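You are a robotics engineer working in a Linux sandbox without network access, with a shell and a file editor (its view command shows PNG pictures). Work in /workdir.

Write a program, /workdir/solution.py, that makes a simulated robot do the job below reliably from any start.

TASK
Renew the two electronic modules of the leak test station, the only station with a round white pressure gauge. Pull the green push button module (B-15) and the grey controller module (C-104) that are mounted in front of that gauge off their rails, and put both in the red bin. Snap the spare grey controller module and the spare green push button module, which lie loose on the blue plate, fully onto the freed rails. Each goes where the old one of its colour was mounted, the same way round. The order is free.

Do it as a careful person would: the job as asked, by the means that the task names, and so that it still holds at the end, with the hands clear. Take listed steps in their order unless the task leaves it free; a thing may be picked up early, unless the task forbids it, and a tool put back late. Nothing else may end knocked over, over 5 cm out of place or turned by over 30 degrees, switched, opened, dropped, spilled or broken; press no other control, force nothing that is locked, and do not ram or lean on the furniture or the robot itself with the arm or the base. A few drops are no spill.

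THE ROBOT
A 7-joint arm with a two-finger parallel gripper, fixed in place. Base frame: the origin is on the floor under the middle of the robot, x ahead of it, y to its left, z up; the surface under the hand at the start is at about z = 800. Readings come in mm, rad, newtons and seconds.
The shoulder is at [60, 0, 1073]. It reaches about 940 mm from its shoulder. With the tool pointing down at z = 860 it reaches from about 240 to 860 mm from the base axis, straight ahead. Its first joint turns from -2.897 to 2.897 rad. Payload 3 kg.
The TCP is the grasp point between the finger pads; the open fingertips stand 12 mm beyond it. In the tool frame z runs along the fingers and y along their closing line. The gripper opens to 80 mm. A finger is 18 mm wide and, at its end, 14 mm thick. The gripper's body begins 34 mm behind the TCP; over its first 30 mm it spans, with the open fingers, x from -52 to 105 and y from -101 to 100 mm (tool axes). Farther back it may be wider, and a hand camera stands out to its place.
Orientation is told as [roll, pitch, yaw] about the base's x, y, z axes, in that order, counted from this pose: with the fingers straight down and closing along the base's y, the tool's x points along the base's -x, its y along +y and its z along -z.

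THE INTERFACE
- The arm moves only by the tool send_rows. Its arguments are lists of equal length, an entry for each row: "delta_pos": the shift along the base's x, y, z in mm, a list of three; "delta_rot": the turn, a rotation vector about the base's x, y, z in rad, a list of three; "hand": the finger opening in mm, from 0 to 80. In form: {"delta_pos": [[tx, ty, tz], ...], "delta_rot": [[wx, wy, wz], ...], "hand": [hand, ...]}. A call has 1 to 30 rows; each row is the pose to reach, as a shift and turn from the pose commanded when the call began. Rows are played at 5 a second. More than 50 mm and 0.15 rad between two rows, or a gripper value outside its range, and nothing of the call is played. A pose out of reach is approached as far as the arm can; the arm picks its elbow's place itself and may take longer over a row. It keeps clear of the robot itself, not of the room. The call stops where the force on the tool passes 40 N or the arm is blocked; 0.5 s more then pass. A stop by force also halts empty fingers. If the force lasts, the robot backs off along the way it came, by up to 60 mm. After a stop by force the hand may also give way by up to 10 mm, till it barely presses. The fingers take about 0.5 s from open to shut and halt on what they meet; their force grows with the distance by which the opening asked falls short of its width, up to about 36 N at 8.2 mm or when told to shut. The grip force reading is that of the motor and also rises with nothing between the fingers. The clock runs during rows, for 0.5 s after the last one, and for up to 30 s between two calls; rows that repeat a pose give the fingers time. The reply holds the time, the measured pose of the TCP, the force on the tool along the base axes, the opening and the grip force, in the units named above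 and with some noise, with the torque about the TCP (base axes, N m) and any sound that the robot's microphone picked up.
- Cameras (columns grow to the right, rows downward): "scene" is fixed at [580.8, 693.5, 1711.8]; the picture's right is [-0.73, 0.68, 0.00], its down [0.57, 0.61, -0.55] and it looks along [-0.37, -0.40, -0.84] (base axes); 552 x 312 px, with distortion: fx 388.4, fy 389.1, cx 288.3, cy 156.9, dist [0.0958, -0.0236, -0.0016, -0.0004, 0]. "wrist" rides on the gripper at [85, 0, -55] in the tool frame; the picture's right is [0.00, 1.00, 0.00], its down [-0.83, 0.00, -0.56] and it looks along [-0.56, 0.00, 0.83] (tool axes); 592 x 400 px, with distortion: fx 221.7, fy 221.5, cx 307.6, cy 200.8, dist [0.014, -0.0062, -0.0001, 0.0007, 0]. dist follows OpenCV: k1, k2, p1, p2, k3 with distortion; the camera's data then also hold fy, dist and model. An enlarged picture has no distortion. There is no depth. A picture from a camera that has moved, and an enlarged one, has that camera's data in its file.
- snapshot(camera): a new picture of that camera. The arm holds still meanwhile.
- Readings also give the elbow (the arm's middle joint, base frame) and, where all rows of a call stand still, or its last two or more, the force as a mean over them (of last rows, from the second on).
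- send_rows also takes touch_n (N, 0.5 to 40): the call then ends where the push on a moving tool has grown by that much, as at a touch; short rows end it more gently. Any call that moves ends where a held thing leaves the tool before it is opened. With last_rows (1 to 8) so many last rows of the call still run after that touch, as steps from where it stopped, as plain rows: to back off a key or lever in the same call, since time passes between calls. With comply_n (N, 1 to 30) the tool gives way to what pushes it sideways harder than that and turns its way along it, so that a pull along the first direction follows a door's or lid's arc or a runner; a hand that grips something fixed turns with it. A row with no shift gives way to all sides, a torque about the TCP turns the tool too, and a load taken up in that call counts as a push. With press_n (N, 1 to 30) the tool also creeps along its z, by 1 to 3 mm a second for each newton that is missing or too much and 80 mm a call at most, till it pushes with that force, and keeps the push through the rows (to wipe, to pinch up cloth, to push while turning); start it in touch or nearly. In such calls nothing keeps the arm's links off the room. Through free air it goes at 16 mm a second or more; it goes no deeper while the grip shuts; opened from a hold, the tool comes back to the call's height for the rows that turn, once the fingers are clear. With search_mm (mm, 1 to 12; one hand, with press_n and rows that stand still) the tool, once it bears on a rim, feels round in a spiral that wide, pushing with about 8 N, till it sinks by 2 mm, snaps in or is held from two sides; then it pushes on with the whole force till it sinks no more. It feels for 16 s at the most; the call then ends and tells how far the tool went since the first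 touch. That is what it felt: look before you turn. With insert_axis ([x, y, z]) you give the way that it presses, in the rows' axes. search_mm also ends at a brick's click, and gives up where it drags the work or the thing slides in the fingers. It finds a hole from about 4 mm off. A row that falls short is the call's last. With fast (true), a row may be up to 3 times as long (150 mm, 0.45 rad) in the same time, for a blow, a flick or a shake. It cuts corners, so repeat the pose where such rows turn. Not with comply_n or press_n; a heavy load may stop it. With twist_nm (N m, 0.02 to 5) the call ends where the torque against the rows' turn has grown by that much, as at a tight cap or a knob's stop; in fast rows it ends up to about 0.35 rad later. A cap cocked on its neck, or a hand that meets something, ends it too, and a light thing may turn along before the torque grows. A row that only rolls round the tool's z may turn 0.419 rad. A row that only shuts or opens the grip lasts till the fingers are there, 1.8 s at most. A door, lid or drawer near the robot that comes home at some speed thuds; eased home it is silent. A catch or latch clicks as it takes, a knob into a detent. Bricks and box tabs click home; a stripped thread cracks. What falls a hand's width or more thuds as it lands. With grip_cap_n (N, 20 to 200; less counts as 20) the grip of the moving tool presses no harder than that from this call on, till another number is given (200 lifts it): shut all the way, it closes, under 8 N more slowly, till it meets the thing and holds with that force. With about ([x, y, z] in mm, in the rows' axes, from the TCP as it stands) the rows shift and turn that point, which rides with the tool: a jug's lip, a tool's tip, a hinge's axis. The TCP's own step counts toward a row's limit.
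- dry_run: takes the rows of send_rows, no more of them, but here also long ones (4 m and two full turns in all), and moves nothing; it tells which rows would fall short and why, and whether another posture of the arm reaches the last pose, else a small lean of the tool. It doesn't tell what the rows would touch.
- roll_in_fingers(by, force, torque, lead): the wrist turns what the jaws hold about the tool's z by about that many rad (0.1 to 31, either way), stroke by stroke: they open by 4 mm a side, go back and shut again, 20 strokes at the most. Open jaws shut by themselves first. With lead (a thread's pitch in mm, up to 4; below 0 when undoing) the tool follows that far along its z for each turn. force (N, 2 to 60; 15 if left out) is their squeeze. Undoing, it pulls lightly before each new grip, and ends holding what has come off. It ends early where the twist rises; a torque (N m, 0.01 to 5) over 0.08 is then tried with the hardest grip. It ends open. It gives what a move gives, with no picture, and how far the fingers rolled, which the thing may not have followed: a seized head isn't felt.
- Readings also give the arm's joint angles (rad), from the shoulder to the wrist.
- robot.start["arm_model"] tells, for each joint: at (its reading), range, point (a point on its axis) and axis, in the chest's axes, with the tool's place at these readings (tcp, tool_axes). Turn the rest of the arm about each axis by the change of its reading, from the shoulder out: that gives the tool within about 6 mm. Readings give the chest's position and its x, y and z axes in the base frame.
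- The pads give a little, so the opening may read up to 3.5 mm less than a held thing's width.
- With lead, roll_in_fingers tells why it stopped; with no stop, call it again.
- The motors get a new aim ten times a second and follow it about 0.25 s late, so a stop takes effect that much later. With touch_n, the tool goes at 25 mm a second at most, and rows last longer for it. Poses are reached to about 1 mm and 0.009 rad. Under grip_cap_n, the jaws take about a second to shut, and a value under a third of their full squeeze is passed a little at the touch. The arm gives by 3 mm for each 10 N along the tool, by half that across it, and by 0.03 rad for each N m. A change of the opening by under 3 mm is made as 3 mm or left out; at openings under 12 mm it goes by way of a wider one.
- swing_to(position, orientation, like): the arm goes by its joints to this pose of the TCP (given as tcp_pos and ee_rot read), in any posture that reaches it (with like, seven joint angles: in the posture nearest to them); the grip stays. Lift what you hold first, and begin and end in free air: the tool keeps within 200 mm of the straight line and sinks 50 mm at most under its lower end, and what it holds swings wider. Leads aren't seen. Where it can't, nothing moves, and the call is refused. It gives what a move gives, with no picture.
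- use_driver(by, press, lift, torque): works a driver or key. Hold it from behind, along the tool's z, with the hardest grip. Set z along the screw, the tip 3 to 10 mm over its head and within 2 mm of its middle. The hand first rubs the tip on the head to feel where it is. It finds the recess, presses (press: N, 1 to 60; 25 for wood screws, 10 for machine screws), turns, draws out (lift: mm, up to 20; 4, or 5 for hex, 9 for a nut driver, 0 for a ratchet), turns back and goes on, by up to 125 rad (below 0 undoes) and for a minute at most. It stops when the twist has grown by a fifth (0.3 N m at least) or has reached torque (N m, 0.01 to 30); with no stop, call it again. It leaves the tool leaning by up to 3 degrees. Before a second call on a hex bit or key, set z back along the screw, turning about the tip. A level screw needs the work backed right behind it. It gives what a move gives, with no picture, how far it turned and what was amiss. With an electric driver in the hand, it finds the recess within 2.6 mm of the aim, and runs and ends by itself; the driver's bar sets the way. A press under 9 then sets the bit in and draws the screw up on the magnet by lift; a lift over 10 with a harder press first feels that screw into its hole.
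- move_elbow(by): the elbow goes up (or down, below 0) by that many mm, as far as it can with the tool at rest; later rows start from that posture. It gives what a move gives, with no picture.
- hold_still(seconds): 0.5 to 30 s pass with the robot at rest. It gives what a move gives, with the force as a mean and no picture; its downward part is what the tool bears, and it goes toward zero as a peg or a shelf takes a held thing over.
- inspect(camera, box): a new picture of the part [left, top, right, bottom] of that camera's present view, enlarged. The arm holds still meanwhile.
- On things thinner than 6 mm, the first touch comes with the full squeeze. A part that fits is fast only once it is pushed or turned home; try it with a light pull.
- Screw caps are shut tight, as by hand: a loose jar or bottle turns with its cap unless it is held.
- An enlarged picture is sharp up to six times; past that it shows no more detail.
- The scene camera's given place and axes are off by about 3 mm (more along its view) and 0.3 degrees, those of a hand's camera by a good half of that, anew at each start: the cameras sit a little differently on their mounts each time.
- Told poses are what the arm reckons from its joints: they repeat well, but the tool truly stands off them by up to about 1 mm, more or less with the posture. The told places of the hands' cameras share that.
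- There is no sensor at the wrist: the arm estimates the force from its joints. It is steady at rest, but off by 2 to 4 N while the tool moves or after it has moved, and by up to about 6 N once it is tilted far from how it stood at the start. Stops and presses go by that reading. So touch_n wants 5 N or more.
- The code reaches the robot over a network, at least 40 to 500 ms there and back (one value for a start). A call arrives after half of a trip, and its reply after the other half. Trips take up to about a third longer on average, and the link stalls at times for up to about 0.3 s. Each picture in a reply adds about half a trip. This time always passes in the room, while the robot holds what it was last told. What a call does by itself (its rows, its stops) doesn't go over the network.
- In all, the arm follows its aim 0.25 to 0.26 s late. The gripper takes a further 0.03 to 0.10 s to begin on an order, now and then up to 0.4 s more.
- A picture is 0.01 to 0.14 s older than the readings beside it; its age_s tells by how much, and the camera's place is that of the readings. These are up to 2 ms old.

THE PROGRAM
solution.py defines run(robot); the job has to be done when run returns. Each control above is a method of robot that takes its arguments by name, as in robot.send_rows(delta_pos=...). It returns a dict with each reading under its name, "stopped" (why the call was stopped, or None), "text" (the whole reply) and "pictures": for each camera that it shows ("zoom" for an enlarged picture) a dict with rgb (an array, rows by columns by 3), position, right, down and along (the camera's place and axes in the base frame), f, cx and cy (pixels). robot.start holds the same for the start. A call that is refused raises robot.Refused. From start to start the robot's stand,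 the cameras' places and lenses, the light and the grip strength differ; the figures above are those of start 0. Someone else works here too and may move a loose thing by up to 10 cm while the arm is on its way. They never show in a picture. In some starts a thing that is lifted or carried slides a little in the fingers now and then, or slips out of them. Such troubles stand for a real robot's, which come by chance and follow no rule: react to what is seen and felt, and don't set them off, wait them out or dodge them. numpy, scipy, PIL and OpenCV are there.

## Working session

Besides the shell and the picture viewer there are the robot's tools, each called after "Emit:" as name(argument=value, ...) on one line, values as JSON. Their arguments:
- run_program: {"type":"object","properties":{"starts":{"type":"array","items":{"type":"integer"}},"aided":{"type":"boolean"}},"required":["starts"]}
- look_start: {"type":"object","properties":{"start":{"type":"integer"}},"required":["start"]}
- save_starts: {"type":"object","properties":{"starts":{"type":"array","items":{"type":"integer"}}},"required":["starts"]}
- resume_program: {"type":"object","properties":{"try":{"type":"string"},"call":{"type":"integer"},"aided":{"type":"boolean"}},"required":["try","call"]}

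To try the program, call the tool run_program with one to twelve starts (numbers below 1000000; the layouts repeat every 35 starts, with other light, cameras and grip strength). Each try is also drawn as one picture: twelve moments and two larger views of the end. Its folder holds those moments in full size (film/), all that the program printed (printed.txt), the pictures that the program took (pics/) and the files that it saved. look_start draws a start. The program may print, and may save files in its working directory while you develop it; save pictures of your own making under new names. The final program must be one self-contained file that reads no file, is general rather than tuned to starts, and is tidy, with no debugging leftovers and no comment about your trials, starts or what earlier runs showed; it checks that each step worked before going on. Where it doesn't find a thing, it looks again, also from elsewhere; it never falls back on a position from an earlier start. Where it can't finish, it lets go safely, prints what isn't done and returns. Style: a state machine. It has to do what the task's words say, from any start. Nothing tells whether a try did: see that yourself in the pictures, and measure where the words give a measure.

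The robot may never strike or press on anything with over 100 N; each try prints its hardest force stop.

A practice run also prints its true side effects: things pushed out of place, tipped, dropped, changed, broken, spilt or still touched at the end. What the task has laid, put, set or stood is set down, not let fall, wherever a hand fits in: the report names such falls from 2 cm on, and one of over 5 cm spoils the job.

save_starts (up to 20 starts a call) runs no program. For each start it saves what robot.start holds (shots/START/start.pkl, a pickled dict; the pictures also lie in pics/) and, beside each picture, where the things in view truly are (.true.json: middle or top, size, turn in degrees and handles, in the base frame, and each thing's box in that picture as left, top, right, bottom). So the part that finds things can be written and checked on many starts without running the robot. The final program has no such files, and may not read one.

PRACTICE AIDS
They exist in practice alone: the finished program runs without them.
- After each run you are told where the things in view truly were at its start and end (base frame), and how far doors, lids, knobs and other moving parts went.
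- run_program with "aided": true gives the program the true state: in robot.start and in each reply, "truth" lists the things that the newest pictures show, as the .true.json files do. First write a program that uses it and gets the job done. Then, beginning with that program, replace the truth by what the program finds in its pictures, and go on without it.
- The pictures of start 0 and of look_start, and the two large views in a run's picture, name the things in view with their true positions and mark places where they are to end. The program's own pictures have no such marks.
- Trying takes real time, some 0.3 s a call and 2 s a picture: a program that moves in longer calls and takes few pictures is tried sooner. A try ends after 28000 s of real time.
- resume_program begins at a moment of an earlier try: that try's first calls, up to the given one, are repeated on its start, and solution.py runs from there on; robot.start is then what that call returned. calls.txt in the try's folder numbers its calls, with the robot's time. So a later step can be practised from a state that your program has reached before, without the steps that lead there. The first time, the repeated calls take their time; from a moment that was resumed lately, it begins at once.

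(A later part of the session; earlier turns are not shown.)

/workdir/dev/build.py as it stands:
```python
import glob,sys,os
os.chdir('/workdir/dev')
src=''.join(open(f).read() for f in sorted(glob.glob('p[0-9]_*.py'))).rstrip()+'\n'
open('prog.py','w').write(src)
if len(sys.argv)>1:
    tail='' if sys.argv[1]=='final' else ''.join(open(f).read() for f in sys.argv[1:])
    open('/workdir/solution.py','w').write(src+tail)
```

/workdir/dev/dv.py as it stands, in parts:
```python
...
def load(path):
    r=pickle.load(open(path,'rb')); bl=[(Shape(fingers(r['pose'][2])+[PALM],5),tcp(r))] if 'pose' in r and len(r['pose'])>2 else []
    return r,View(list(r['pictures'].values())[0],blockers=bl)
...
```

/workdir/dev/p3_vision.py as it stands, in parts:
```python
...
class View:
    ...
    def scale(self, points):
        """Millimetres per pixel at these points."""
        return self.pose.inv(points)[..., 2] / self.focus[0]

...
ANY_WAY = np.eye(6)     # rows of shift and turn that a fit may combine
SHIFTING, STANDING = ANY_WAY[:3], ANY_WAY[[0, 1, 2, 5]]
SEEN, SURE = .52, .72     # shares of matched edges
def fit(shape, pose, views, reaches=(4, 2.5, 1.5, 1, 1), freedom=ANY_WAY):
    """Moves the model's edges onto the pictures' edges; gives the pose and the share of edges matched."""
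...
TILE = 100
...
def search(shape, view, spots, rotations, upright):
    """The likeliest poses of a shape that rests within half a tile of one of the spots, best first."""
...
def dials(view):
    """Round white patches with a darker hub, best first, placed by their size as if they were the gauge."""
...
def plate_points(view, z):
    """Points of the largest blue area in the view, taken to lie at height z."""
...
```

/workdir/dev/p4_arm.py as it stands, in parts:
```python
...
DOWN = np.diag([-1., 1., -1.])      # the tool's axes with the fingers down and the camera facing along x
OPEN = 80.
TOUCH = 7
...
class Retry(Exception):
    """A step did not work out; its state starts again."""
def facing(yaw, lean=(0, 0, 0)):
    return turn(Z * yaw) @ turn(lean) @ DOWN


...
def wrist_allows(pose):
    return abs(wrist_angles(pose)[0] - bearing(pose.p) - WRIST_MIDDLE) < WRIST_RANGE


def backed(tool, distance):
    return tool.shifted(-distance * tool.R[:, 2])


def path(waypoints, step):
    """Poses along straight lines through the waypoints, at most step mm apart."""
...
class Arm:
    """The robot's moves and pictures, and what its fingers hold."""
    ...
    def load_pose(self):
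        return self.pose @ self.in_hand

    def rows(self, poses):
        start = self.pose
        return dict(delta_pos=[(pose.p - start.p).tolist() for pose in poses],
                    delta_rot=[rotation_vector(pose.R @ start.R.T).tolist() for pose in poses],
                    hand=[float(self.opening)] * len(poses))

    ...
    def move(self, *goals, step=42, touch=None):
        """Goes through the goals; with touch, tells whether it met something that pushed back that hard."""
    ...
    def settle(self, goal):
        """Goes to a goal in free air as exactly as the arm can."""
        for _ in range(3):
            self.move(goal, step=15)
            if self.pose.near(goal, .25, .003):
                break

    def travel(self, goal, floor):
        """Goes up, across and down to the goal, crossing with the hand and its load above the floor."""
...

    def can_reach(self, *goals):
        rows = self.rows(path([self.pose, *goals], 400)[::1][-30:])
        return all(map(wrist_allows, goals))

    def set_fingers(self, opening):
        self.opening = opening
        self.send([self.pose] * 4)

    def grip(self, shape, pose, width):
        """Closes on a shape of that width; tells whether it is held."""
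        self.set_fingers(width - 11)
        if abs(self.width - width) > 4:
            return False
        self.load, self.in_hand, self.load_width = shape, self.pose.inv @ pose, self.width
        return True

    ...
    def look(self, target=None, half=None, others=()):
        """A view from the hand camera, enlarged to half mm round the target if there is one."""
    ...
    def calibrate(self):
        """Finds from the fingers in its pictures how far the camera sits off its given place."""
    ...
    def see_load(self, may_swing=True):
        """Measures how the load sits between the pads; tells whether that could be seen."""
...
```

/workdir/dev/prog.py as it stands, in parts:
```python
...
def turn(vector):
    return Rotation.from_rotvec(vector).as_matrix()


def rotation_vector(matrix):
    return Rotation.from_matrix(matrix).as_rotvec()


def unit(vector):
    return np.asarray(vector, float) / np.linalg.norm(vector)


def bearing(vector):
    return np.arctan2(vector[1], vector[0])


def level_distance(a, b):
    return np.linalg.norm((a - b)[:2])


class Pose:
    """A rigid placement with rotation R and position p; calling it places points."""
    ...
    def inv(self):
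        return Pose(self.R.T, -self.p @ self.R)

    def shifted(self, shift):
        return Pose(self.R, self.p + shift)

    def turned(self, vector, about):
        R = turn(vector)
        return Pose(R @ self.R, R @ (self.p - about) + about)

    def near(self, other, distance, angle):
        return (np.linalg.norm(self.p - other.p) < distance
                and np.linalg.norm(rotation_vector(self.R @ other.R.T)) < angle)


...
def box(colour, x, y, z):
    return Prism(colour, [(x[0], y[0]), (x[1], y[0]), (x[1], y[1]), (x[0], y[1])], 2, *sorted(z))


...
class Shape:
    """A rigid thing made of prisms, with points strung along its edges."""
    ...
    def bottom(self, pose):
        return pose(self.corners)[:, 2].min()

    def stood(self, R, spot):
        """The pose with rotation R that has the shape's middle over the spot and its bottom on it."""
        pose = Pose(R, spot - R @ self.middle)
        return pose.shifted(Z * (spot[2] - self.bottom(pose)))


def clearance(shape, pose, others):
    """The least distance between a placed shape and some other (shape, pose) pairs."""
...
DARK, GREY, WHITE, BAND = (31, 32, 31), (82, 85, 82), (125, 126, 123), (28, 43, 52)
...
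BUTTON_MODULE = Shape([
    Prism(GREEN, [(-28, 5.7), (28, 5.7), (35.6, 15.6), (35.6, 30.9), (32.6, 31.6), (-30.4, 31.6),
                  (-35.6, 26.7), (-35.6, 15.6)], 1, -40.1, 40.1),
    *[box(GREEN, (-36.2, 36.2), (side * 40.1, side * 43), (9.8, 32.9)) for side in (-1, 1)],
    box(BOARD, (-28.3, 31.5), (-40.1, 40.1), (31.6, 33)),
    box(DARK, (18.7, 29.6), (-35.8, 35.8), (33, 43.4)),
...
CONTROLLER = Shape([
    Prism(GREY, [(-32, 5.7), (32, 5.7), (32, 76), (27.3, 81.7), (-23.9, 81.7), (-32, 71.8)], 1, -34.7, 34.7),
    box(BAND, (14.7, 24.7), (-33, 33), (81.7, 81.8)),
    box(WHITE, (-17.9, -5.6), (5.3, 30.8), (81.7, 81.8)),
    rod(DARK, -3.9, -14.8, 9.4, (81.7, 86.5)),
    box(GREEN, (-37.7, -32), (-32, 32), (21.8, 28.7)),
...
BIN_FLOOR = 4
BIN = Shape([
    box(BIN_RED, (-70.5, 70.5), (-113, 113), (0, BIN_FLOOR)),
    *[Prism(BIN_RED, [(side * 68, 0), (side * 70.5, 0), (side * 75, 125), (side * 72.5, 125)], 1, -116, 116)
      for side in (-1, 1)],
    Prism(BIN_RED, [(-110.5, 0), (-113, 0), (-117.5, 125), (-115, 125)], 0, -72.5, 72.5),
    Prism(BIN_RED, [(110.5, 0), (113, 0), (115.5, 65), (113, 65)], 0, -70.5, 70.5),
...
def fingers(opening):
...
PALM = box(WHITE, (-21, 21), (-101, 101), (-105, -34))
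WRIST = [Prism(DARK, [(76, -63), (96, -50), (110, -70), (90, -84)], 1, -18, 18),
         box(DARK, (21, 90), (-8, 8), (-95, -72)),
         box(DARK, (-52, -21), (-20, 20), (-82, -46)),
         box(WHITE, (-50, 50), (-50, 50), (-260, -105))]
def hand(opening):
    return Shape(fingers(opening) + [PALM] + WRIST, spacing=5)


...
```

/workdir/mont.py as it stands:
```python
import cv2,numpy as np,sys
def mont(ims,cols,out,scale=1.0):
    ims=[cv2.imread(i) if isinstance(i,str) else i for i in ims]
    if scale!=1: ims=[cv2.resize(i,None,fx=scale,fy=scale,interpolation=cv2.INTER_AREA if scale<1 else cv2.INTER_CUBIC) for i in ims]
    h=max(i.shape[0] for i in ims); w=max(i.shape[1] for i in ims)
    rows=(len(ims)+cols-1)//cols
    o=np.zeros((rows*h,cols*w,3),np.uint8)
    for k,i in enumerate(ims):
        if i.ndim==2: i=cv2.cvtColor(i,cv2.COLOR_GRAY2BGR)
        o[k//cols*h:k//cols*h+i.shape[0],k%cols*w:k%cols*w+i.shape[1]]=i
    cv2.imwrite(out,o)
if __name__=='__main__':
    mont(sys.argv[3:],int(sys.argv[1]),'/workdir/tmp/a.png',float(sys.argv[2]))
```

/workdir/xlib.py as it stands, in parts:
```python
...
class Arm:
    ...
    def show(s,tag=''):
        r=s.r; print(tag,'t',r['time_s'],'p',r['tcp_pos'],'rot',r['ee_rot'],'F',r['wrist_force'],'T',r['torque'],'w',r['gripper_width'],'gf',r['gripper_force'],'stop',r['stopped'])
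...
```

```bash
cd /workdir/dev && python3 - <<'E'
s=open('p4_arm.py').read()
a=s.index("    def can_reach(");b=s.index("    def set_fingers(")
s=s[:a]+'''    def can_reach(self, *goals):
        poses = path([self.pose, *goals], 60)
        reply = self.robot.dry_run(**self.rows(poses[::-1 - len(poses) // 30][::-1]))
        return 'would fall short' not in reply

'''+s[b:]
open('p4_arm.py','w').write(s)
E
cat > p5_plan.py <<'E'
# ---------------------------------------------------------------- planning

ACROSS = facing(np.pi / 2)      # the tool's axes on an upright module that is held by its front and back
PAD = 3                         # from the TCP on to the middle of the pads
RESTS = [turn(np.pi / 2 * axis) for axis in (0 * X, X, -X, Y, -Y, 2 * X)]
BODY = Shape([PALM] + WRIST + [box(WHITE, (-105, 105), (-105, 105), (-300, -185))], 6)
Pinch = namedtuple('Pinch', 'axis width spots')
Grasp = namedtuple('Grasp', 'cost tool in_hand width')      # tool: in the module's axes


def yawed(rotations, count):
    return [turn(Z * 2 * np.pi * k / count) @ R for R in rotations for k in range(count)]


def tilt(R):
    """How far a thing with these axes is from standing upright."""
    return np.arccos(np.clip(R[2, 2], -1, 1))


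def lean_of(R):
    return np.pi - tilt(R)


def opening_for(width):
    return min(OPEN, width + 20)


class Module:
    """One kind of module: how it can be held, and where its mount, the old one and the spare are."""

    def __init__(self, name, shape, hold, pinches):
        self.name, self.shape, self.pinches = name, shape, pinches
        self.mounting_grasp = Grasp(-1, Pose(ACROSS, hold), Pose(ACROSS, hold).inv, pinches[0].width)
        self.mount = self.old = self.spare = None
        self.binned = self.seated = False

    def grasps(self, pose):
        """The ways of taking the module from above as it lies, plainest first."""
        found = [self.mounting_grasp] if tilt(pose.R) < .45 else []
        down = -pose.R[2]
        for pinch in self.pinches:
            if abs(down[pinch.axis]) > .65:
                continue
            for spot, side, lean in itertools.product(pinch.spots, (1, -1), np.linspace(-.96, .96, 13)):
                y = side * np.eye(3)[pinch.axis]
                z = turn(lean * y) @ unit(down - y * (down @ y))
                square = Pose(np.c_[np.cross(y, z), y, z], spot - PAD * z)
                cost = abs(lean) + level_distance(pose(spot), pose(self.shape.middle)) / 50 + (pinch.width < 50)
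                found += [Grasp(cost + 4 * abs(roll), square.turned(roll * square.R[:, 0], spot), square.inv, pinch.width)
                          for roll in (0, -.17, .17)]
        return sorted(found, key=lambda grasp: grasp.cost)

    def suits(self, grasp):
        """Whether nothing but the pads touches the module in this grasp."""
        held = [(self.shape, grasp.in_hand)]
        return (clearance(BODY, Pose(), held) > 4
                and clearance(Shape(fingers(grasp.width + 3), 4), Pose(), held) > 0)


def modules():
    return [Module('push button module', BUTTON_MODULE, (0, -9, 27),
                   [Pinch(0, 71, [(0, y, 23) for y in (-26, -13, 0, 13, 26)]),
                    Pinch(1, 71.5, [(24, 0, 45)]),
                    Pinch(2, 43.5, [(24, 20, 21.7)]),
                    Pinch(2, 30, [(-29, 0, 18)])]),
            Module('controller module', CONTROLLER, (0, 0, 66),
                   [Pinch(0, 64, [(0, y, z) for y in (-19, 0, 19) for z in (45, 63)]),
                    Pinch(1, 69.5, [(x, 0, z) for x in (-16, 0, 16) for z in (21, 42, 63)])])]


def hand_fits(tool, width, obstacles):
    """Whether the open hand can come to this pose along its fingers."""
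    tips = Shape(fingers(opening_for(width)), 4)
    return wrist_allows(tool) and all(clearance(shape, backed(tool, back), obstacles) > 4
                                      for back in (0, 30, 70) for shape in (tips, BODY))


def release_poses(shape, in_hand, width, contents):
    """Tool poses, in the bin's axes, from which the load can be let go in it: low and level ones first.

    Places near the low front come first as well, which leaves room for the next thing behind.
    """
    walls = Shape(BIN.parts[1:], 4)
    obstacles = [(walls, Pose()), *contents]
    tips = Shape(fingers(opening_for(width)), 4)
    choices = []
    for yaw, pitch, roll in itertools.product((0, np.pi), np.arange(6) * .11, np.arange(-3, 4) * .11):
        R = facing(yaw, (roll, pitch, 0))
        tipped = min(tilt(R @ in_hand.R @ rest.T) for rest in RESTS)
        choices += [(tipped + .2 * lean_of(R) + yaw / 100 + lift / 25 + abs(x) / 400 - y / 300,
                     R @ in_hand.R, np.array([x, y, BIN_FLOOR + lift]))
                    for x in np.arange(-18, 19, 9) for y in np.arange(-64, 65, 8) for lift in (0, 10, 20, 35)]
    for _, R, spot in sorted(choices, key=lambda choice: choice[0]):
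        pose = shape.stood(R, spot)
        tool = pose @ in_hand.inv
        if all(clearance(part, place.shifted(Z * rise), obstacles) > 4.5
               for rise in (0, 30, 60, 90) for part, place in ((BODY, tool), (tips, tool), (shape, pose))):
            yield tool


def regrasps(module, grasps, spots, obstacles):
    """(grasp, pose) pairs that lay the spare down nearer to upright and to its mount's heading, best first."""
    choices = []
    for R in [module.mount.R @ R for R in yawed(RESTS, 4)]:
        unready = 4 * (1 - R[2, 2]) + 1.5 * abs(R[2, 0]) + .3 * (1 - R[:, 0] @ module.mount.R[:, 0])
        for grasp in grasps:
            axes = R @ grasp.in_hand.R.T
            if lean_of(axes) < 1 and abs(axes[2, 1]) < .2:
                choices += [(unready + .5 * max(grasp.cost, 0) + .5 * lean_of(axes) ** 2 + .1 * rank, grasp, R, spot)
                            for rank, spot in enumerate(spots)]
    for _, grasp, R, spot in sorted(choices, key=lambda choice: choice[0]):
        pose = module.shape.stood(R, spot)
        if hand_fits(pose @ grasp.in_hand.inv, grasp.width, obstacles):
            yield grasp, pose


E
cat > p6_job.py <<'E'
# ---------------------------------------------------------------- the job

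PLATE_Z = 800.
TABLE_GAP = 30          # from the plate's far edge to the stations' table
CARRY = 78              # height above the mounts at which a module clears its neighbours and the bin
RIM = 4.7               # a module that stays higher than this above its seat stands on the rail
NUDGES = [(0, 0), (0, -.9), (0, .9), (.9, 0), (-.9, 0), (0, -1.8), (0, 1.8),
          (.9, -1), (-.9, -1), (.9, 1), (-.9, 1), (1.8, 0), (-1.8, 0)]
MOST_VISITS = 7


class Stuck(Exception):
    """The job cannot be finished."""


def tiles(centre, rings, heights):
    steps = TILE * np.arange(-rings, rings + 1)
    return [np.array([centre[0] + x, centre[1] + y, z]) for x in steps for y in steps for z in heights
            if np.hypot(x, y) <= TILE * (rings + .5)]


def vantage(target, yaw, height):
    """A tool pose from which the camera sees the target well clear of the fingers."""
    ahead = turn(Z * yaw) @ X
    return Pose(facing(yaw), target + Z * height - ahead * max(0, .5 * height - 58))


class Job:
    """A state machine: each state is a method that returns the next one."""

    def __init__(self, robot):
        self.arm = Arm(robot)
        self.modules = modules()
        self.bench = self.plate = self.bin = self.lost_at = None
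        self.contents = []      # (shape, pose in the bin's axes)

    def run(self):
        state, visits = self.find_station, {}
        try:
            while state:
                key = state.__name__, self.module
                visits[key] = visits.get(key, 0) + 1
                if visits[key] > MOST_VISITS:
                    raise Stuck(f'{state.__name__} failed again and again')
                try:
                    state = state()
                except Dropped:
                    self.lost_at, self.arm.load = self.arm.load_pose, None
                    state = self.find_dropped
                except (Retry, self.arm.robot.Refused) as reason:
                    print(f'{state.__name__}: {reason}')
        except Stuck as reason:
            print(f'Giving up: {reason}.')
        self.finish()

    # ------------------------------------------------------------ states

    def find_station(self):
        """Finds the gauge and the two modules that are mounted in front of it."""
        gauge = self.find_gauge()

        def in_front(pose):
            behind, aside, _ = pose.inv(gauge)
            return 0 < behind < 320 and abs(aside) < 190 and pose.p[2] > PLATE_Z + 25

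        outward = bearing(gauge)
        centre = (gauge - 170 * turn(Z * outward) @ X) * [1, 1, 0] + Z * (PLATE_Z + 90)
        vantages = [vantage(centre, outward + swing, height) for swing, height in ((0, 340), (-.4, 400), (.5, 340))]
        for module in self.modules:
            module.mount = module.old = self.find_standing(
                module.shape, vantages, tiles(centre, 1, PLATE_Z + np.array([45, 85, 125])), in_front)
            if not module.mount:
                raise Stuck(f'no {module.name} was found in front of the gauge')
        self.bench = Pose(self.modules[0].mount.R, np.mean([module.mount.p for module in self.modules], 0))
        return self.find_loose_things

    def find_loose_things(self):
        """Finds the blue plate, and the bin and the spares on it."""
        vantages = [Pose(facing(self.outward), self.bench([x, y, 360]))
                    for x, y in ((-300, -100), (-330, -350), (-300, 100))]
        for place in vantages:
            self.arm.travel(place, self.floor)
            points = self.bench.inv(plate_points(self.arm.look(), PLATE_Z))
            if len(points) > 3000:
                self.plate = np.percentile(points[:, :2], [.3, 99.7], axis=0).T
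                break
        else:
            raise Stuck('the blue plate was not found')
        spots = [self.bench([x, y, 0]) * [1, 1, 0] + Z * PLATE_Z
                 for x in np.arange(self.plate[0, 0] + 40, self.plate[0, 1], .9 * TILE)
                 for y in np.arange(-700, 400, TILE)]
        spots = [spot for spot in spots if np.hypot(*spot[:2]) < 750]
        self.bin = self.find_standing(BIN, vantages, spots, self.on_plate)
        if not self.bin:
            raise Stuck('the red bin was not found')
        for module in self.modules:
            module.spare = self.find_standing(module.shape, vantages, spots, self.beside_bin)
            if not module.spare:
                raise Stuck(f'the spare {module.name} was not found')
        return self.take_old

    def take_old(self):
        """Pulls the old module off its rail, or picks it up where it has fallen."""
        arm, module = self.arm, self.module
        mounted = module.old.near(module.mount, 3, .05)
        grasp = module.mounting_grasp if mounted else self.choose_grasp(module.old)
        if not self.take(grasp, 'old'):
            return self.find_dropped
        if mounted and arm.see_load(may_swing=False):
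            module.mount = self.mount_in_hand(module.old)
        arm.move(arm.pose.shifted(Z * 16), step=2)
        if arm.pose.p[2] < (module.old @ grasp.tool).p[2] + 10:
            raise Retry('the module did not come off')
        return self.bin_old

    def bin_old(self):
        """Carries the old module to the bin and sets it down there."""
        arm, module = self.arm, self.module
        self.leave_station()
        for _ in range(4):
            in_hand, bin_was = arm.in_hand, self.bin
            release = self.choose_release()
            arm.travel(release.shifted(Z * (self.floor - module.shape.bottom(release @ in_hand))), self.floor)
            arm.see_load()
            self.track_bin()
            if arm.in_hand.near(in_hand, 2.5, .06) and self.bin.near(bin_was, 12, .1) and arm.pose.p[2] < release.p[2] + 170:
                break
        else:
            raise Retry('the bin or the module keeps moving')
        self.set_down(self.bin @ bin_was.inv @ release)
        module.old = self.let_go(Z)
        return self.check_bin

    def check_bin(self):
        """Makes sure that the old module lies in the bin, and notes where."""
        module = self.module
        spot = module.old(module.shape.middle) * [1, 1, 0] + Z * (self.bin.p[2] + BIN_FLOOR)
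        across = self.bin.R[:, 0] * np.sign(self.bin.R[:, 0] @ self.bench.R[:, 0])
        above = Pose(facing(bearing(across)), spot + 60 * across + Z * 270)
        pose = self.find_standing(module.shape, [above], [spot], self.in_bin, self.bin_and_contents)
        if not pose:
            self.lost_at = module.old
            return self.find_dropped
        module.old = pose
        return self.note_binned()

    def take_spare(self):
        """Takes the spare in the grasp that it is mounted in."""
        module = self.module
        grasp = module.mounting_grasp
        if tilt(module.spare.R) > .45 or not self.can_take(grasp, module.spare):
            return self.turn_spare
        if not self.take(grasp, 'spare'):
            return self.find_dropped
        return self.seat_spare

    def turn_spare(self):
        """Lays a spare that is tipped over or hemmed in on a free part of the plate, nearer to upright."""
        arm, module = self.arm, self.module
        obstacles = self.obstacles()
        grasps = [grasp for grasp in module.grasps(module.spare)
                  if module.suits(grasp) and hand_fits(module.spare @ grasp.tool, grasp.width, obstacles)]
        for grasp, goal in itertools.islice(regrasps(module, grasps, self.free_spots(), obstacles), 60):
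            tools = module.spare @ grasp.tool, goal @ grasp.in_hand.inv
            if self.untried(tools[0]) and arm.can_reach(*[tool.shifted(Z * z) for tool in tools for z in (150, 0, 150)]):
                break
        else:
            raise Stuck(f'the spare {module.name} lies where the hand cannot take it')
        if not self.take(grasp, 'spare'):
            return self.find_dropped
        return self.lay_spare(goal)

    def seat_spare(self):
        """Brings the spare over its rail, feels for the seat and snaps it on."""
        arm, module = self.arm, self.module
        nominal = module.mounting_grasp.in_hand

        def seat(nudge=(0, 0)):
            return module.mount.shifted(module.mount.R[:, :2] @ nudge) @ arm.in_hand.inv

        def well_held():
            return arm.see_load() and arm.in_hand.inv.near(nominal.inv, 7, .1)

        arm.travel(seat().shifted(Z * CARRY), self.floor)
        if not well_held():
            return self.park_spare
        arm.settle(seat().shifted(Z * CARRY))
        if arm.move(seat().shifted(Z * 9), step=5, touch=TOUCH):
            raise Retry('something is in the way of the spare')
        for nudge in NUDGES:
            arm.settle(seat().shifted(Z * 9))
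            if not well_held():
                break
            if self.push_home(seat(nudge)):
                module.spare = self.let_go(Z)
                return self.check_seat
        return self.park_spare

    def park_spare(self):
        """Sets the spare back on the plate, to take it afresh."""
        self.leave_station()
        module = self.module
        for spot in self.free_spots():
            goal = module.shape.stood(module.mount.R, spot)
            if hand_fits(goal @ self.arm.in_hand.inv, self.arm.load_width, self.obstacles()):
                return self.lay_spare(goal)
        raise Stuck('there is no room on the plate')

    def check_seat(self):
        """Makes sure by eye that the spare stands as the old module stood."""
        arm, module = self.arm, self.module
        arm.travel(backed(module.mount @ module.mounting_grasp.tool, 90), self.floor)
        pose, quality = self.confirm(module.shape, module.mount)
        if quality < SEEN:
            self.lost_at = module.mount
            return self.find_dropped
        module.spare = pose
        if not pose.near(module.mount, 2.5, .03):
            return self.take_spare
        module.seated = True
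        return self.take_old if self.module else None

    def find_dropped(self):
        """Finds the module that has slipped out of the fingers or is not where it was."""
        arm, module = self.arm, self.module
        self.empty_hand()
        pose = self.find_fallen(module, self.lost_at(module.shape.middle))
        if not pose:
            raise Stuck(f'the {"spare" if module.binned else "old"} {module.name} was not found again')
        if module.binned:
            module.spare = pose
            return self.take_spare
        module.old = pose
        self.track_bin(if_in_view=True)
        return self.note_binned() if self.in_bin(pose) else self.take_old

    def finish(self):
        """Leaves the hand empty and clear of everything, and tells what is not done."""
        arm = self.arm
        try:
            if arm.load and self.plate is not None:
                self.leave_station()
                arm.travel(arm.load.stood(arm.load_pose.R, self.free_spots()[0]).shifted(Z * 20) @ arm.in_hand.inv,
                           self.floor)
        except (Dropped, Retry, arm.robot.Refused):
            pass
        try:
            self.empty_hand()
            if self.bench:
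                arm.travel(Pose(facing(self.outward), self.bench([-250, 0, 300])), self.floor)
        except (Retry, arm.robot.Refused) as reason:
            print(f'The hand could not be cleared: {reason}')
        for module in self.modules:
            if not module.binned:
                print(f'Not done: the old {module.name} is not in the bin.')
            if not module.seated:
                print(f'Not done: the spare {module.name} is not on its rail.')
        if not self.module:
            print('Both modules are renewed.')

    # ------------------------------------------------------------ what is known

    @property
    def module(self):
        """The module that is being worked on."""
        return next((module for module in self.modules if not module.seated), None)

    @property
    def outward(self):
        return bearing(self.bench.R[:, 0])

    @property
    def floor(self):
        """The height above which the hand and its load may travel."""
        return (self.bench.p[2] if self.bench else PLATE_Z + 150) + CARRY + (0 if self.arm.load else 25)

    @property
    def bin_and_contents(self):
        return [(BIN, self.bin)] + [(shape, self.bin @ pose) for shape, pose in self.contents]

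    def on_plate(self, pose):
        return abs(pose.p[2] - PLATE_Z) < 30

    def in_bin(self, pose):
        x, y, z = self.bin.inv(pose(self.module.shape.middle))
        return abs(x) < 65 and abs(y) < 105 and z < 115

    def beside_bin(self, pose):
        return self.on_plate(pose) and not self.in_bin(pose)

    def others(self):
        """The known things, without the one that is being handled."""
        things = self.bin_and_contents
        for module in self.modules:
            handled = module is self.module
            things += [(module.shape, module.old)] if not (module.binned or handled) else []
            things += [(module.shape, module.spare)] if not (module.binned and handled) else []
        return things

    def obstacles(self):
        edge, depth = self.plate[0, 1] + TABLE_GAP, PLATE_Z - self.bench.p[2]
        furniture = Shape([box(GREY, (-500, edge), (-700, 500), (depth - 50, depth)),
                           box(GREY, (edge, 400), (-700, 500), (depth, -2)),
                           box(GREY, (60, 400), (-700, 500), (0, 50))], 15)
        return [(furniture, self.bench)] + self.others()

    def free_spots(self):
        """Places on the plate within easy reach, those with the most room first."""
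        (near, far), (right, left) = self.plate
        corners = np.concatenate([pose(shape.corners) for shape, pose in self.others()])
        spots = [self.bench([x, y, 0]) * [1, 1, 0] + Z * PLATE_Z
                 for x in (far - 150, far - 110) for y in np.arange(right + 80, left - 79, 40) if x > near + 60]
        spots = [spot for spot in spots if 330 < np.hypot(*spot[:2]) < 600 and not self.in_bin(Pose(p=spot))]
        return sorted(spots, key=lambda spot: -np.linalg.norm(corners[:, :2] - spot[:2], axis=1).min())[:6]

    def note_binned(self):
        module = self.module
        module.binned = True
        self.contents.append((module.shape, self.bin.inv @ module.old))
        return self.take_spare

    def mount_in_hand(self, seen):
        """The pose of the gripped module on its rail: level, headed as seen, and placed by the pads."""
        arm = self.arm
        R = turn(Z * bearing(seen.R[:, 0]))
        return Pose(R, arm.pose.p - R @ arm.in_hand.inv.p)

    # ------------------------------------------------------------ looking

    def find_gauge(self):
        """Looks round the robot for the round white dial."""
        arm = self.arm
        start = bearing(arm.pose.p)
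        for number, ((radius, height), swing) in enumerate(itertools.product(
                ((380, 1280), (300, 1340)), (0, -.55, .55, -1.1, 1.1))):
            azimuth = np.clip(start + swing, -.7, 1.8)
            arm.travel(Pose(facing(azimuth, -.3 * Y), turn(Z * azimuth) @ [radius, 0, height]), self.floor)
            if number == 0:
                arm.calibrate()
            for dial in dials(arm.look())[:4]:
                for close in dials(arm.look(dial.place, 50)):
                    if close.marked and np.linalg.norm(close.place - dial.place) < 150 and np.hypot(*close.place[:2]) > 500:
                        return close.place
        raise Stuck('the white gauge was not found')

    def confirm(self, shape, pose, freedom=ANY_WAY, others=()):
        """Fits a shape in an enlarged picture; gives its pose and the share of edges matched."""
        view = self.arm.look(pose(shape.middle), 1.3 * shape.radius, others)
        unit_reach = max(1, shape.radius / 60, view.scale(pose(shape.middle)) * 2.2)
        return max((fit(shape, pose, [view], unit_reach * np.array(reaches), freedom)
                    for reaches in ((2.5, 1.5, 1, 1), (8, 6, 4, 2.5, 1.5, 1, 1))), key=lambda trial: trial[1])

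    def find_standing(self, shape, vantages, spots, wanted, others=()):
        """Looks from one vantage after another for an upright thing; gives its pose or None."""
        arm = self.arm
        centre = np.mean(spots, 0)
        half = max(level_distance(spot, centre) for spot in spots) + TILE / 2 + shape.radius
        for place in vantages:
            arm.travel(place, self.floor)
            trials = []
            for pose in list(filter(wanted, search(shape, arm.look(centre, half, others), spots, yawed(RESTS[:1], 24), True)))[:4]:
                pose, quality = self.confirm(shape, pose, STANDING, others)
                if quality > SEEN and wanted(pose):
                    trials.append((quality, pose))
                    if quality > SURE - .1:
                        break
            if trials:
                return max(trials, key=lambda trial: trial[0])[1]
        return None

    def find_fallen(self, module, near):
        """Looks for a module that may lie on any face, in ever wider rings round a point."""
        arm, shape = self.arm, module.shape
        others = self.others()

        def wanted(pose):
            middle = pose(shape.middle)
            return (PLATE_Z - 25 < shape.bottom(pose) < self.floor
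                    and all(np.linalg.norm(middle - place(other.middle)) > 40 for other, place in others if other is not BIN))

        def resting_spots(centre, rings):
            return [spot for spot in tiles(centre, rings, (PLATE_Z, self.bench.p[2]))
                    if (self.bench.inv(spot)[0] - self.plate[0, 1]) * (1 if spot[2] > PLATE_Z else -1) > -TILE / 2]

        examined = []
        for rings, swing in ((1, 0), (1, .9), (2, -.4), (3, .4)):
            centre = near * [1, 1, 0] + Z * self.bench.p[2]
            arm.travel(vantage(centre, self.outward + swing, 230 + 50 * rings), self.floor)
            view = arm.look(centre, TILE * (rings + 1), others)
            for pose in list(filter(wanted, search(shape, view, resting_spots(centre, rings), yawed(RESTS, 16), False)))[:6]:
                middle = pose(shape.middle)
                if all(level_distance(middle, place) > 45 for place in examined):
                    examined.append(middle)
                    pose = self.examine(shape, middle, resting_spots(middle, 0), others)
                    if pose and wanted(pose):
                        return pose
        return None

    def examine(self, shape, middle, spots, others):
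        """Finds from two close views how a shape lies at a place; None if it is not there."""
        views = []
        for swing in (-.5, 1.):
            place = vantage(middle * [1, 1, 0] + Z * self.bench.p[2], self.outward + swing, 190)
            self.arm.travel(place, self.floor)
            views.append(self.arm.look(middle, 105, others))
        leaning = [turn(angle * axis) @ R for R in RESTS for axis in (X, Y) for angle in (-.6, .6)]
        for rotations in (yawed(RESTS, 20), yawed(leaning, 16)):
            starts = [pose for view in views for pose in search(shape, view, spots, rotations, False)[:8]]
            pose, quality = max((fit(shape, start, views, (10, 7, 5, 3, 2, 1.5, 1.3, 1.3)) for start in starts),
                                key=lambda trial: trial[1], default=(None, 0))
            if quality > SEEN:
                return pose
        return None

    def track_bin(self, if_in_view=False):
        """Brings the bin's pose up to date, searching for it if it has been moved."""
        pose, quality = self.confirm(BIN, self.bin, STANDING, self.bin_and_contents[1:])
        if quality < SEEN and not if_in_view:
            vantages = [vantage(self.bin.p, self.outward + swing, 420) for swing in (0, .6, -.4)]
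            pose = self.find_standing(BIN, vantages, tiles(self.bin.p, 1, [self.bin.p[2]]), self.on_plate)
            if not pose:
                raise Stuck('the red bin was not found again')
        elif quality < SEEN:
            return
        self.bin = pose

    # ------------------------------------------------------------ handling

    def untried(self, tool):
        return not any(tool.near(failed, 12, .3) for failed in self.failed_grasps)

    def can_take(self, grasp, pose):
        tool = pose @ grasp.tool
        return (self.untried(tool) and self.module.suits(grasp) and hand_fits(tool, grasp.width, self.obstacles())
                and self.arm.can_reach(backed(tool, 90), tool))

    def choose_grasp(self, pose):
        for grasp in self.module.grasps(pose):
            if self.can_take(grasp, pose):
                return grasp
        raise Stuck(f'the old {self.module.name} lies where the hand cannot take it')

    def choose_release(self):
        arm = self.arm
        for tool in itertools.islice(release_poses(arm.load, arm.in_hand, arm.load_width, self.contents), 200):
            tool = self.bin @ tool
            if wrist_allows(tool) and arm.can_reach(tool.shifted(Z * 150), tool):
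                return tool
        raise Stuck('there is no room in the bin')

    def take(self, grasp, which):
        """Comes down on the 'old' or the 'spare' module, watching it, and grips it; False if it is not there."""
        arm, module = self.arm, self.module
        if arm.load:
            return True
        planned = pose = getattr(module, which)
        arm.opening = opening_for(grasp.width)
        for back in (90, 45):
            if back == 90:
                arm.travel(backed(pose @ grasp.tool, back), self.floor)
            elif arm.move(backed(pose @ grasp.tool, back), step=5, touch=TOUCH):
                break
            seen, quality = self.confirm(module.shape, pose, others=self.others())
            if quality < SEEN:
                self.lost_at = pose
                return False
            pose = seen
            setattr(module, which, pose)
            if not pose.near(planned, 15, .2):
                raise Retry('the module has moved')
        else:
            tool = pose @ grasp.tool
            arm.settle(backed(tool, 45))
            if not arm.move(tool, step=4, touch=TOUCH) or arm.pose.near(tool, 3, .05):
                arm.move(tool)
                held = tool @ grasp.in_hand
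                if arm.grip(module.shape, held, grasp.width):
                    self.failed_grasps.clear()
                    return True
                arm.release(opening_for(grasp.width))
        arm.move(backed(arm.pose, 50), step=10)
        if self.confirm(module.shape, pose)[0].near(pose, 4, .06):
            self.failed_grasps.append(pose @ grasp.tool)
        raise Retry('the grasp failed')

    def leave_station(self):
        """Lifts the load clear and, if it is among the mounts, draws it out towards the robot."""
        arm = self.arm
        up = arm.pose.shifted(Z * max(0, self.floor - arm.load.bottom(arm.load_pose)))
        out = np.clip(self.bench.inv(up.p)[0] + 60, 0, 60)
        arm.move(up, up.shifted(-out * self.bench.R[:, 0]), step=25)

    def set_down(self, tool):
        """Lowers the load straight to the tool pose, and on until it is borne."""
        arm = self.arm
        arm.settle(Pose(tool.R, [*tool.p[:2], arm.pose.p[2]]))
        arm.move(tool.shifted(Z * 8), step=5, touch=TOUCH) or arm.move(tool.shifted(-Z * 40), step=1.8, touch=TOUCH)
        if arm.pose.p[2] > tool.p[2] + 12:
            arm.move(arm.pose.shifted(Z * 40), step=10)
            raise Retry('something is in the way')

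    def let_go(self, away):
        """Opens the hand and draws it away; gives the pose in which the load was left."""
        arm = self.arm
        pose = arm.load_pose
        arm.release(opening_for(arm.load_width))
        arm.move(arm.pose.shifted(50 * away), step=10)
        return pose

    def lay_spare(self, goal):
        arm, module = self.arm, self.module
        self.leave_station()
        arm.travel(goal.shifted(Z * 30) @ arm.in_hand.inv, self.floor + 20)
        arm.see_load()
        self.set_down(goal @ arm.in_hand.inv)
        module.spare = self.let_go(-arm.pose.R[:, 2])
        return self.take_spare

    def push_home(self, seat):
        """Pushes the spare down at this tool pose; tells whether it went home and holds against a light pull."""
        arm = self.arm

        def height():
            return arm.pose.p[2] - seat.p[2]

        arm.settle(seat.shifted(Z * 7.5))
        arm.move(seat.shifted(-Z * 5), step=.8, touch=12)
        if height() > RIM:
            return False
        arm.move(arm.pose.shifted(-Z * 14), step=.6, touch=19)
        return height() < 1.5

    def empty_hand(self):
        """Sets down whatever the fingers still hold, opens them and lifts the hand."""
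        arm = self.arm
        arm.load = None
        arm.set_fingers(arm.opening)
        if arm.width > arm.opening + 2.5:
            arm.move(arm.pose.shifted(Z * (PLATE_Z - arm.pose.p[2])), step=4, touch=TOUCH)
        arm.release()
        arm.move(backed(arm.pose, 40), step=10)


def run(robot):
    Job(robot).run()
E
sed -i 's/        self.contents = \[\]      # (shape, pose in the bin.s axes)/&\n        self.failed_grasps = []/' p6_job.py
cat > x_log.py <<'E'


# ======== development logging (not part of the final program)
import pickle as _pk, time as _tm
np.set_printoptions(linewidth=200, suppress=True, precision=1)
_LOG = []
_OUT = open('trace.txt', 'w')
def _p(*a):
    print(*a, file=_OUT, flush=True)
class _Rec:
    def __init__(s, robot):
        s._r = robot; s.start = robot.start; s.Refused = robot.Refused; s.t = 0; s.n = 0; _LOG.append(('start', {}, dict(robot.start)))
    def __getattr__(s, name):
        def call(**kw):
            s.n += 1
            r = getattr(s._r, name)(**kw); _LOG.append((name, kw, dict(r)))
            if name == 'send_rows':
                s.t = r['time_s']; h = [l for l in r['text'].split('\n') if l.startswith('heard')]
                if r['stopped'] or h or 'touch_n' in kw or 'press_n' in kw:
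                    _p('    #%d' % s.n, s.t, np.array(r['tcp_pos']), 'F', np.array(r['wrist_force']), 'w', r['gripper_width'], {k: v for k, v in kw.items() if k not in ('delta_pos', 'delta_rot', 'hand')}, (r['stopped'] or '')[:50], h)
            return r
        return call
def _ps(P):
    return None if P is None else '%s%s' % (P.p, np.degrees(rotation_vector(P.R)))
def _wrap(cls, name, show):
    f = getattr(cls, name)
    def g(self, *a, **k):
        rb = self.arm.robot if cls is Job else self.robot
        t = _tm.process_time()
        if show is None: _p('#%d' % rb.n, rb.t, name, self.module and self.module.name[:4]); _STATES.append(name)
        r = f(self, *a, **k)
        if show: _p('  #%d' % rb.n, name, show(self, a, r), '%.0fs' % (_tm.process_time() - t))
        return r
    g.__name__ = name
    setattr(cls, name, g)
_STATES = []
for _n in 'find_station find_loose_things take_old bin_old check_bin take_spare turn_spare seat_spare park_spare check_seat find_dropped finish'.split(): _wrap(Job, _n, None)
_wrap(Job, 'find_gauge', lambda s, a, r: '%s cam %s' % (r, s.arm.camera_shift))
_wrap(Job, 'confirm', lambda s, a, r: '%s q%.2f' % (_ps(r[0]), r[1]))
_wrap(Job, 'find_standing', lambda s, a, r: _ps(r))
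_wrap(Job, 'examine', lambda s, a, r: '%s -> %s' % (a[1], _ps(r)))
_wrap(Job, 'mount_in_hand', lambda s, a, r: _ps(r))
_wrap(Job, 'choose_release', lambda s, a, r: _ps(s.bin.inv @ Pose(r.R @ DOWN, r.p)))
_wrap(Job, 'push_home', lambda s, a, r: '%s %s' % (r, a[0].R.T @ (s.arm.pose.p - a[0].p)))
_wrap(Arm, 'see_load', lambda s, a, r: '%s %s' % (r, _ps(Pose(s.in_hand.inv.R @ ACROSS.T, s.in_hand.inv.p))))
def run(robot):
    rec = _Rec(robot)
    try:
        Job(rec).run()
    finally:
        _pk.dump(_LOG, open('log.pkl', 'wb'))
        print('|'.join(s.replace('_', '')[:6] for s in _STATES))
E
python3 build.py x_log.py; cd /tmp; python3 -c "
import sys; sys.path.insert(0,'/workdir/dev')
from dv import *
M=modules(); t=time.time(); cont=[]
for m in M:
    g=m.mounting_grasp; print(m.suits(g)); T=next(release_poses(m.shape,g.in_hand,g.width,cont)); print(T.p.round(1),np.degrees(rotation_vector(T.R@DOWN)).round(1),time.time()-t)
    P=T@g.in_hand; cont.append((m.shape,m.shape.stood(turn(Z*bearing(P.R[:,0])),P(m.shape.middle)*[1,1,0]+Z*4)))
"
```

```text
True
[-25.7  39.6  47.7] [ 6.3 18.9  0. ] 2.3816072940826416
True
[  2.5 -43.3  77.2] [-18.9   6.3   0. ] 19.86417531967163
```

```bash
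cd /workdir && ls && ls dev && wc -l dev/p*.py solution.py
```

```text
__pycache__
aided_v1.py
dev
mont.py
pics
runs
shots
solution.py
start0
tmp
xlib.py
PB.json
PC.json
PH.json
a.txt
b.txt
build.py
c.txt
calib.py
calibH.py
data.py
dv.py
geo.py
models.py
p1_geometry.py
p2_models.py
p3_vision.py
p4_arm.py
p5_plan.py
p6_job.py
prog.py
t1.py
t2.py
t3.py
t4.py
t5.py
t6.py
t7.py
t8.py
t9.py
x_dry.py
x_log.py
   150 dev/p1_geometry.py
    70 dev/p2_models.py
   267 dev/p3_vision.py
   182 dev/p4_arm.py
   116 dev/p5_plan.py
   546 dev/p6_job.py
  1331 dev/prog.py
  1383 solution.py
  4045 total
```

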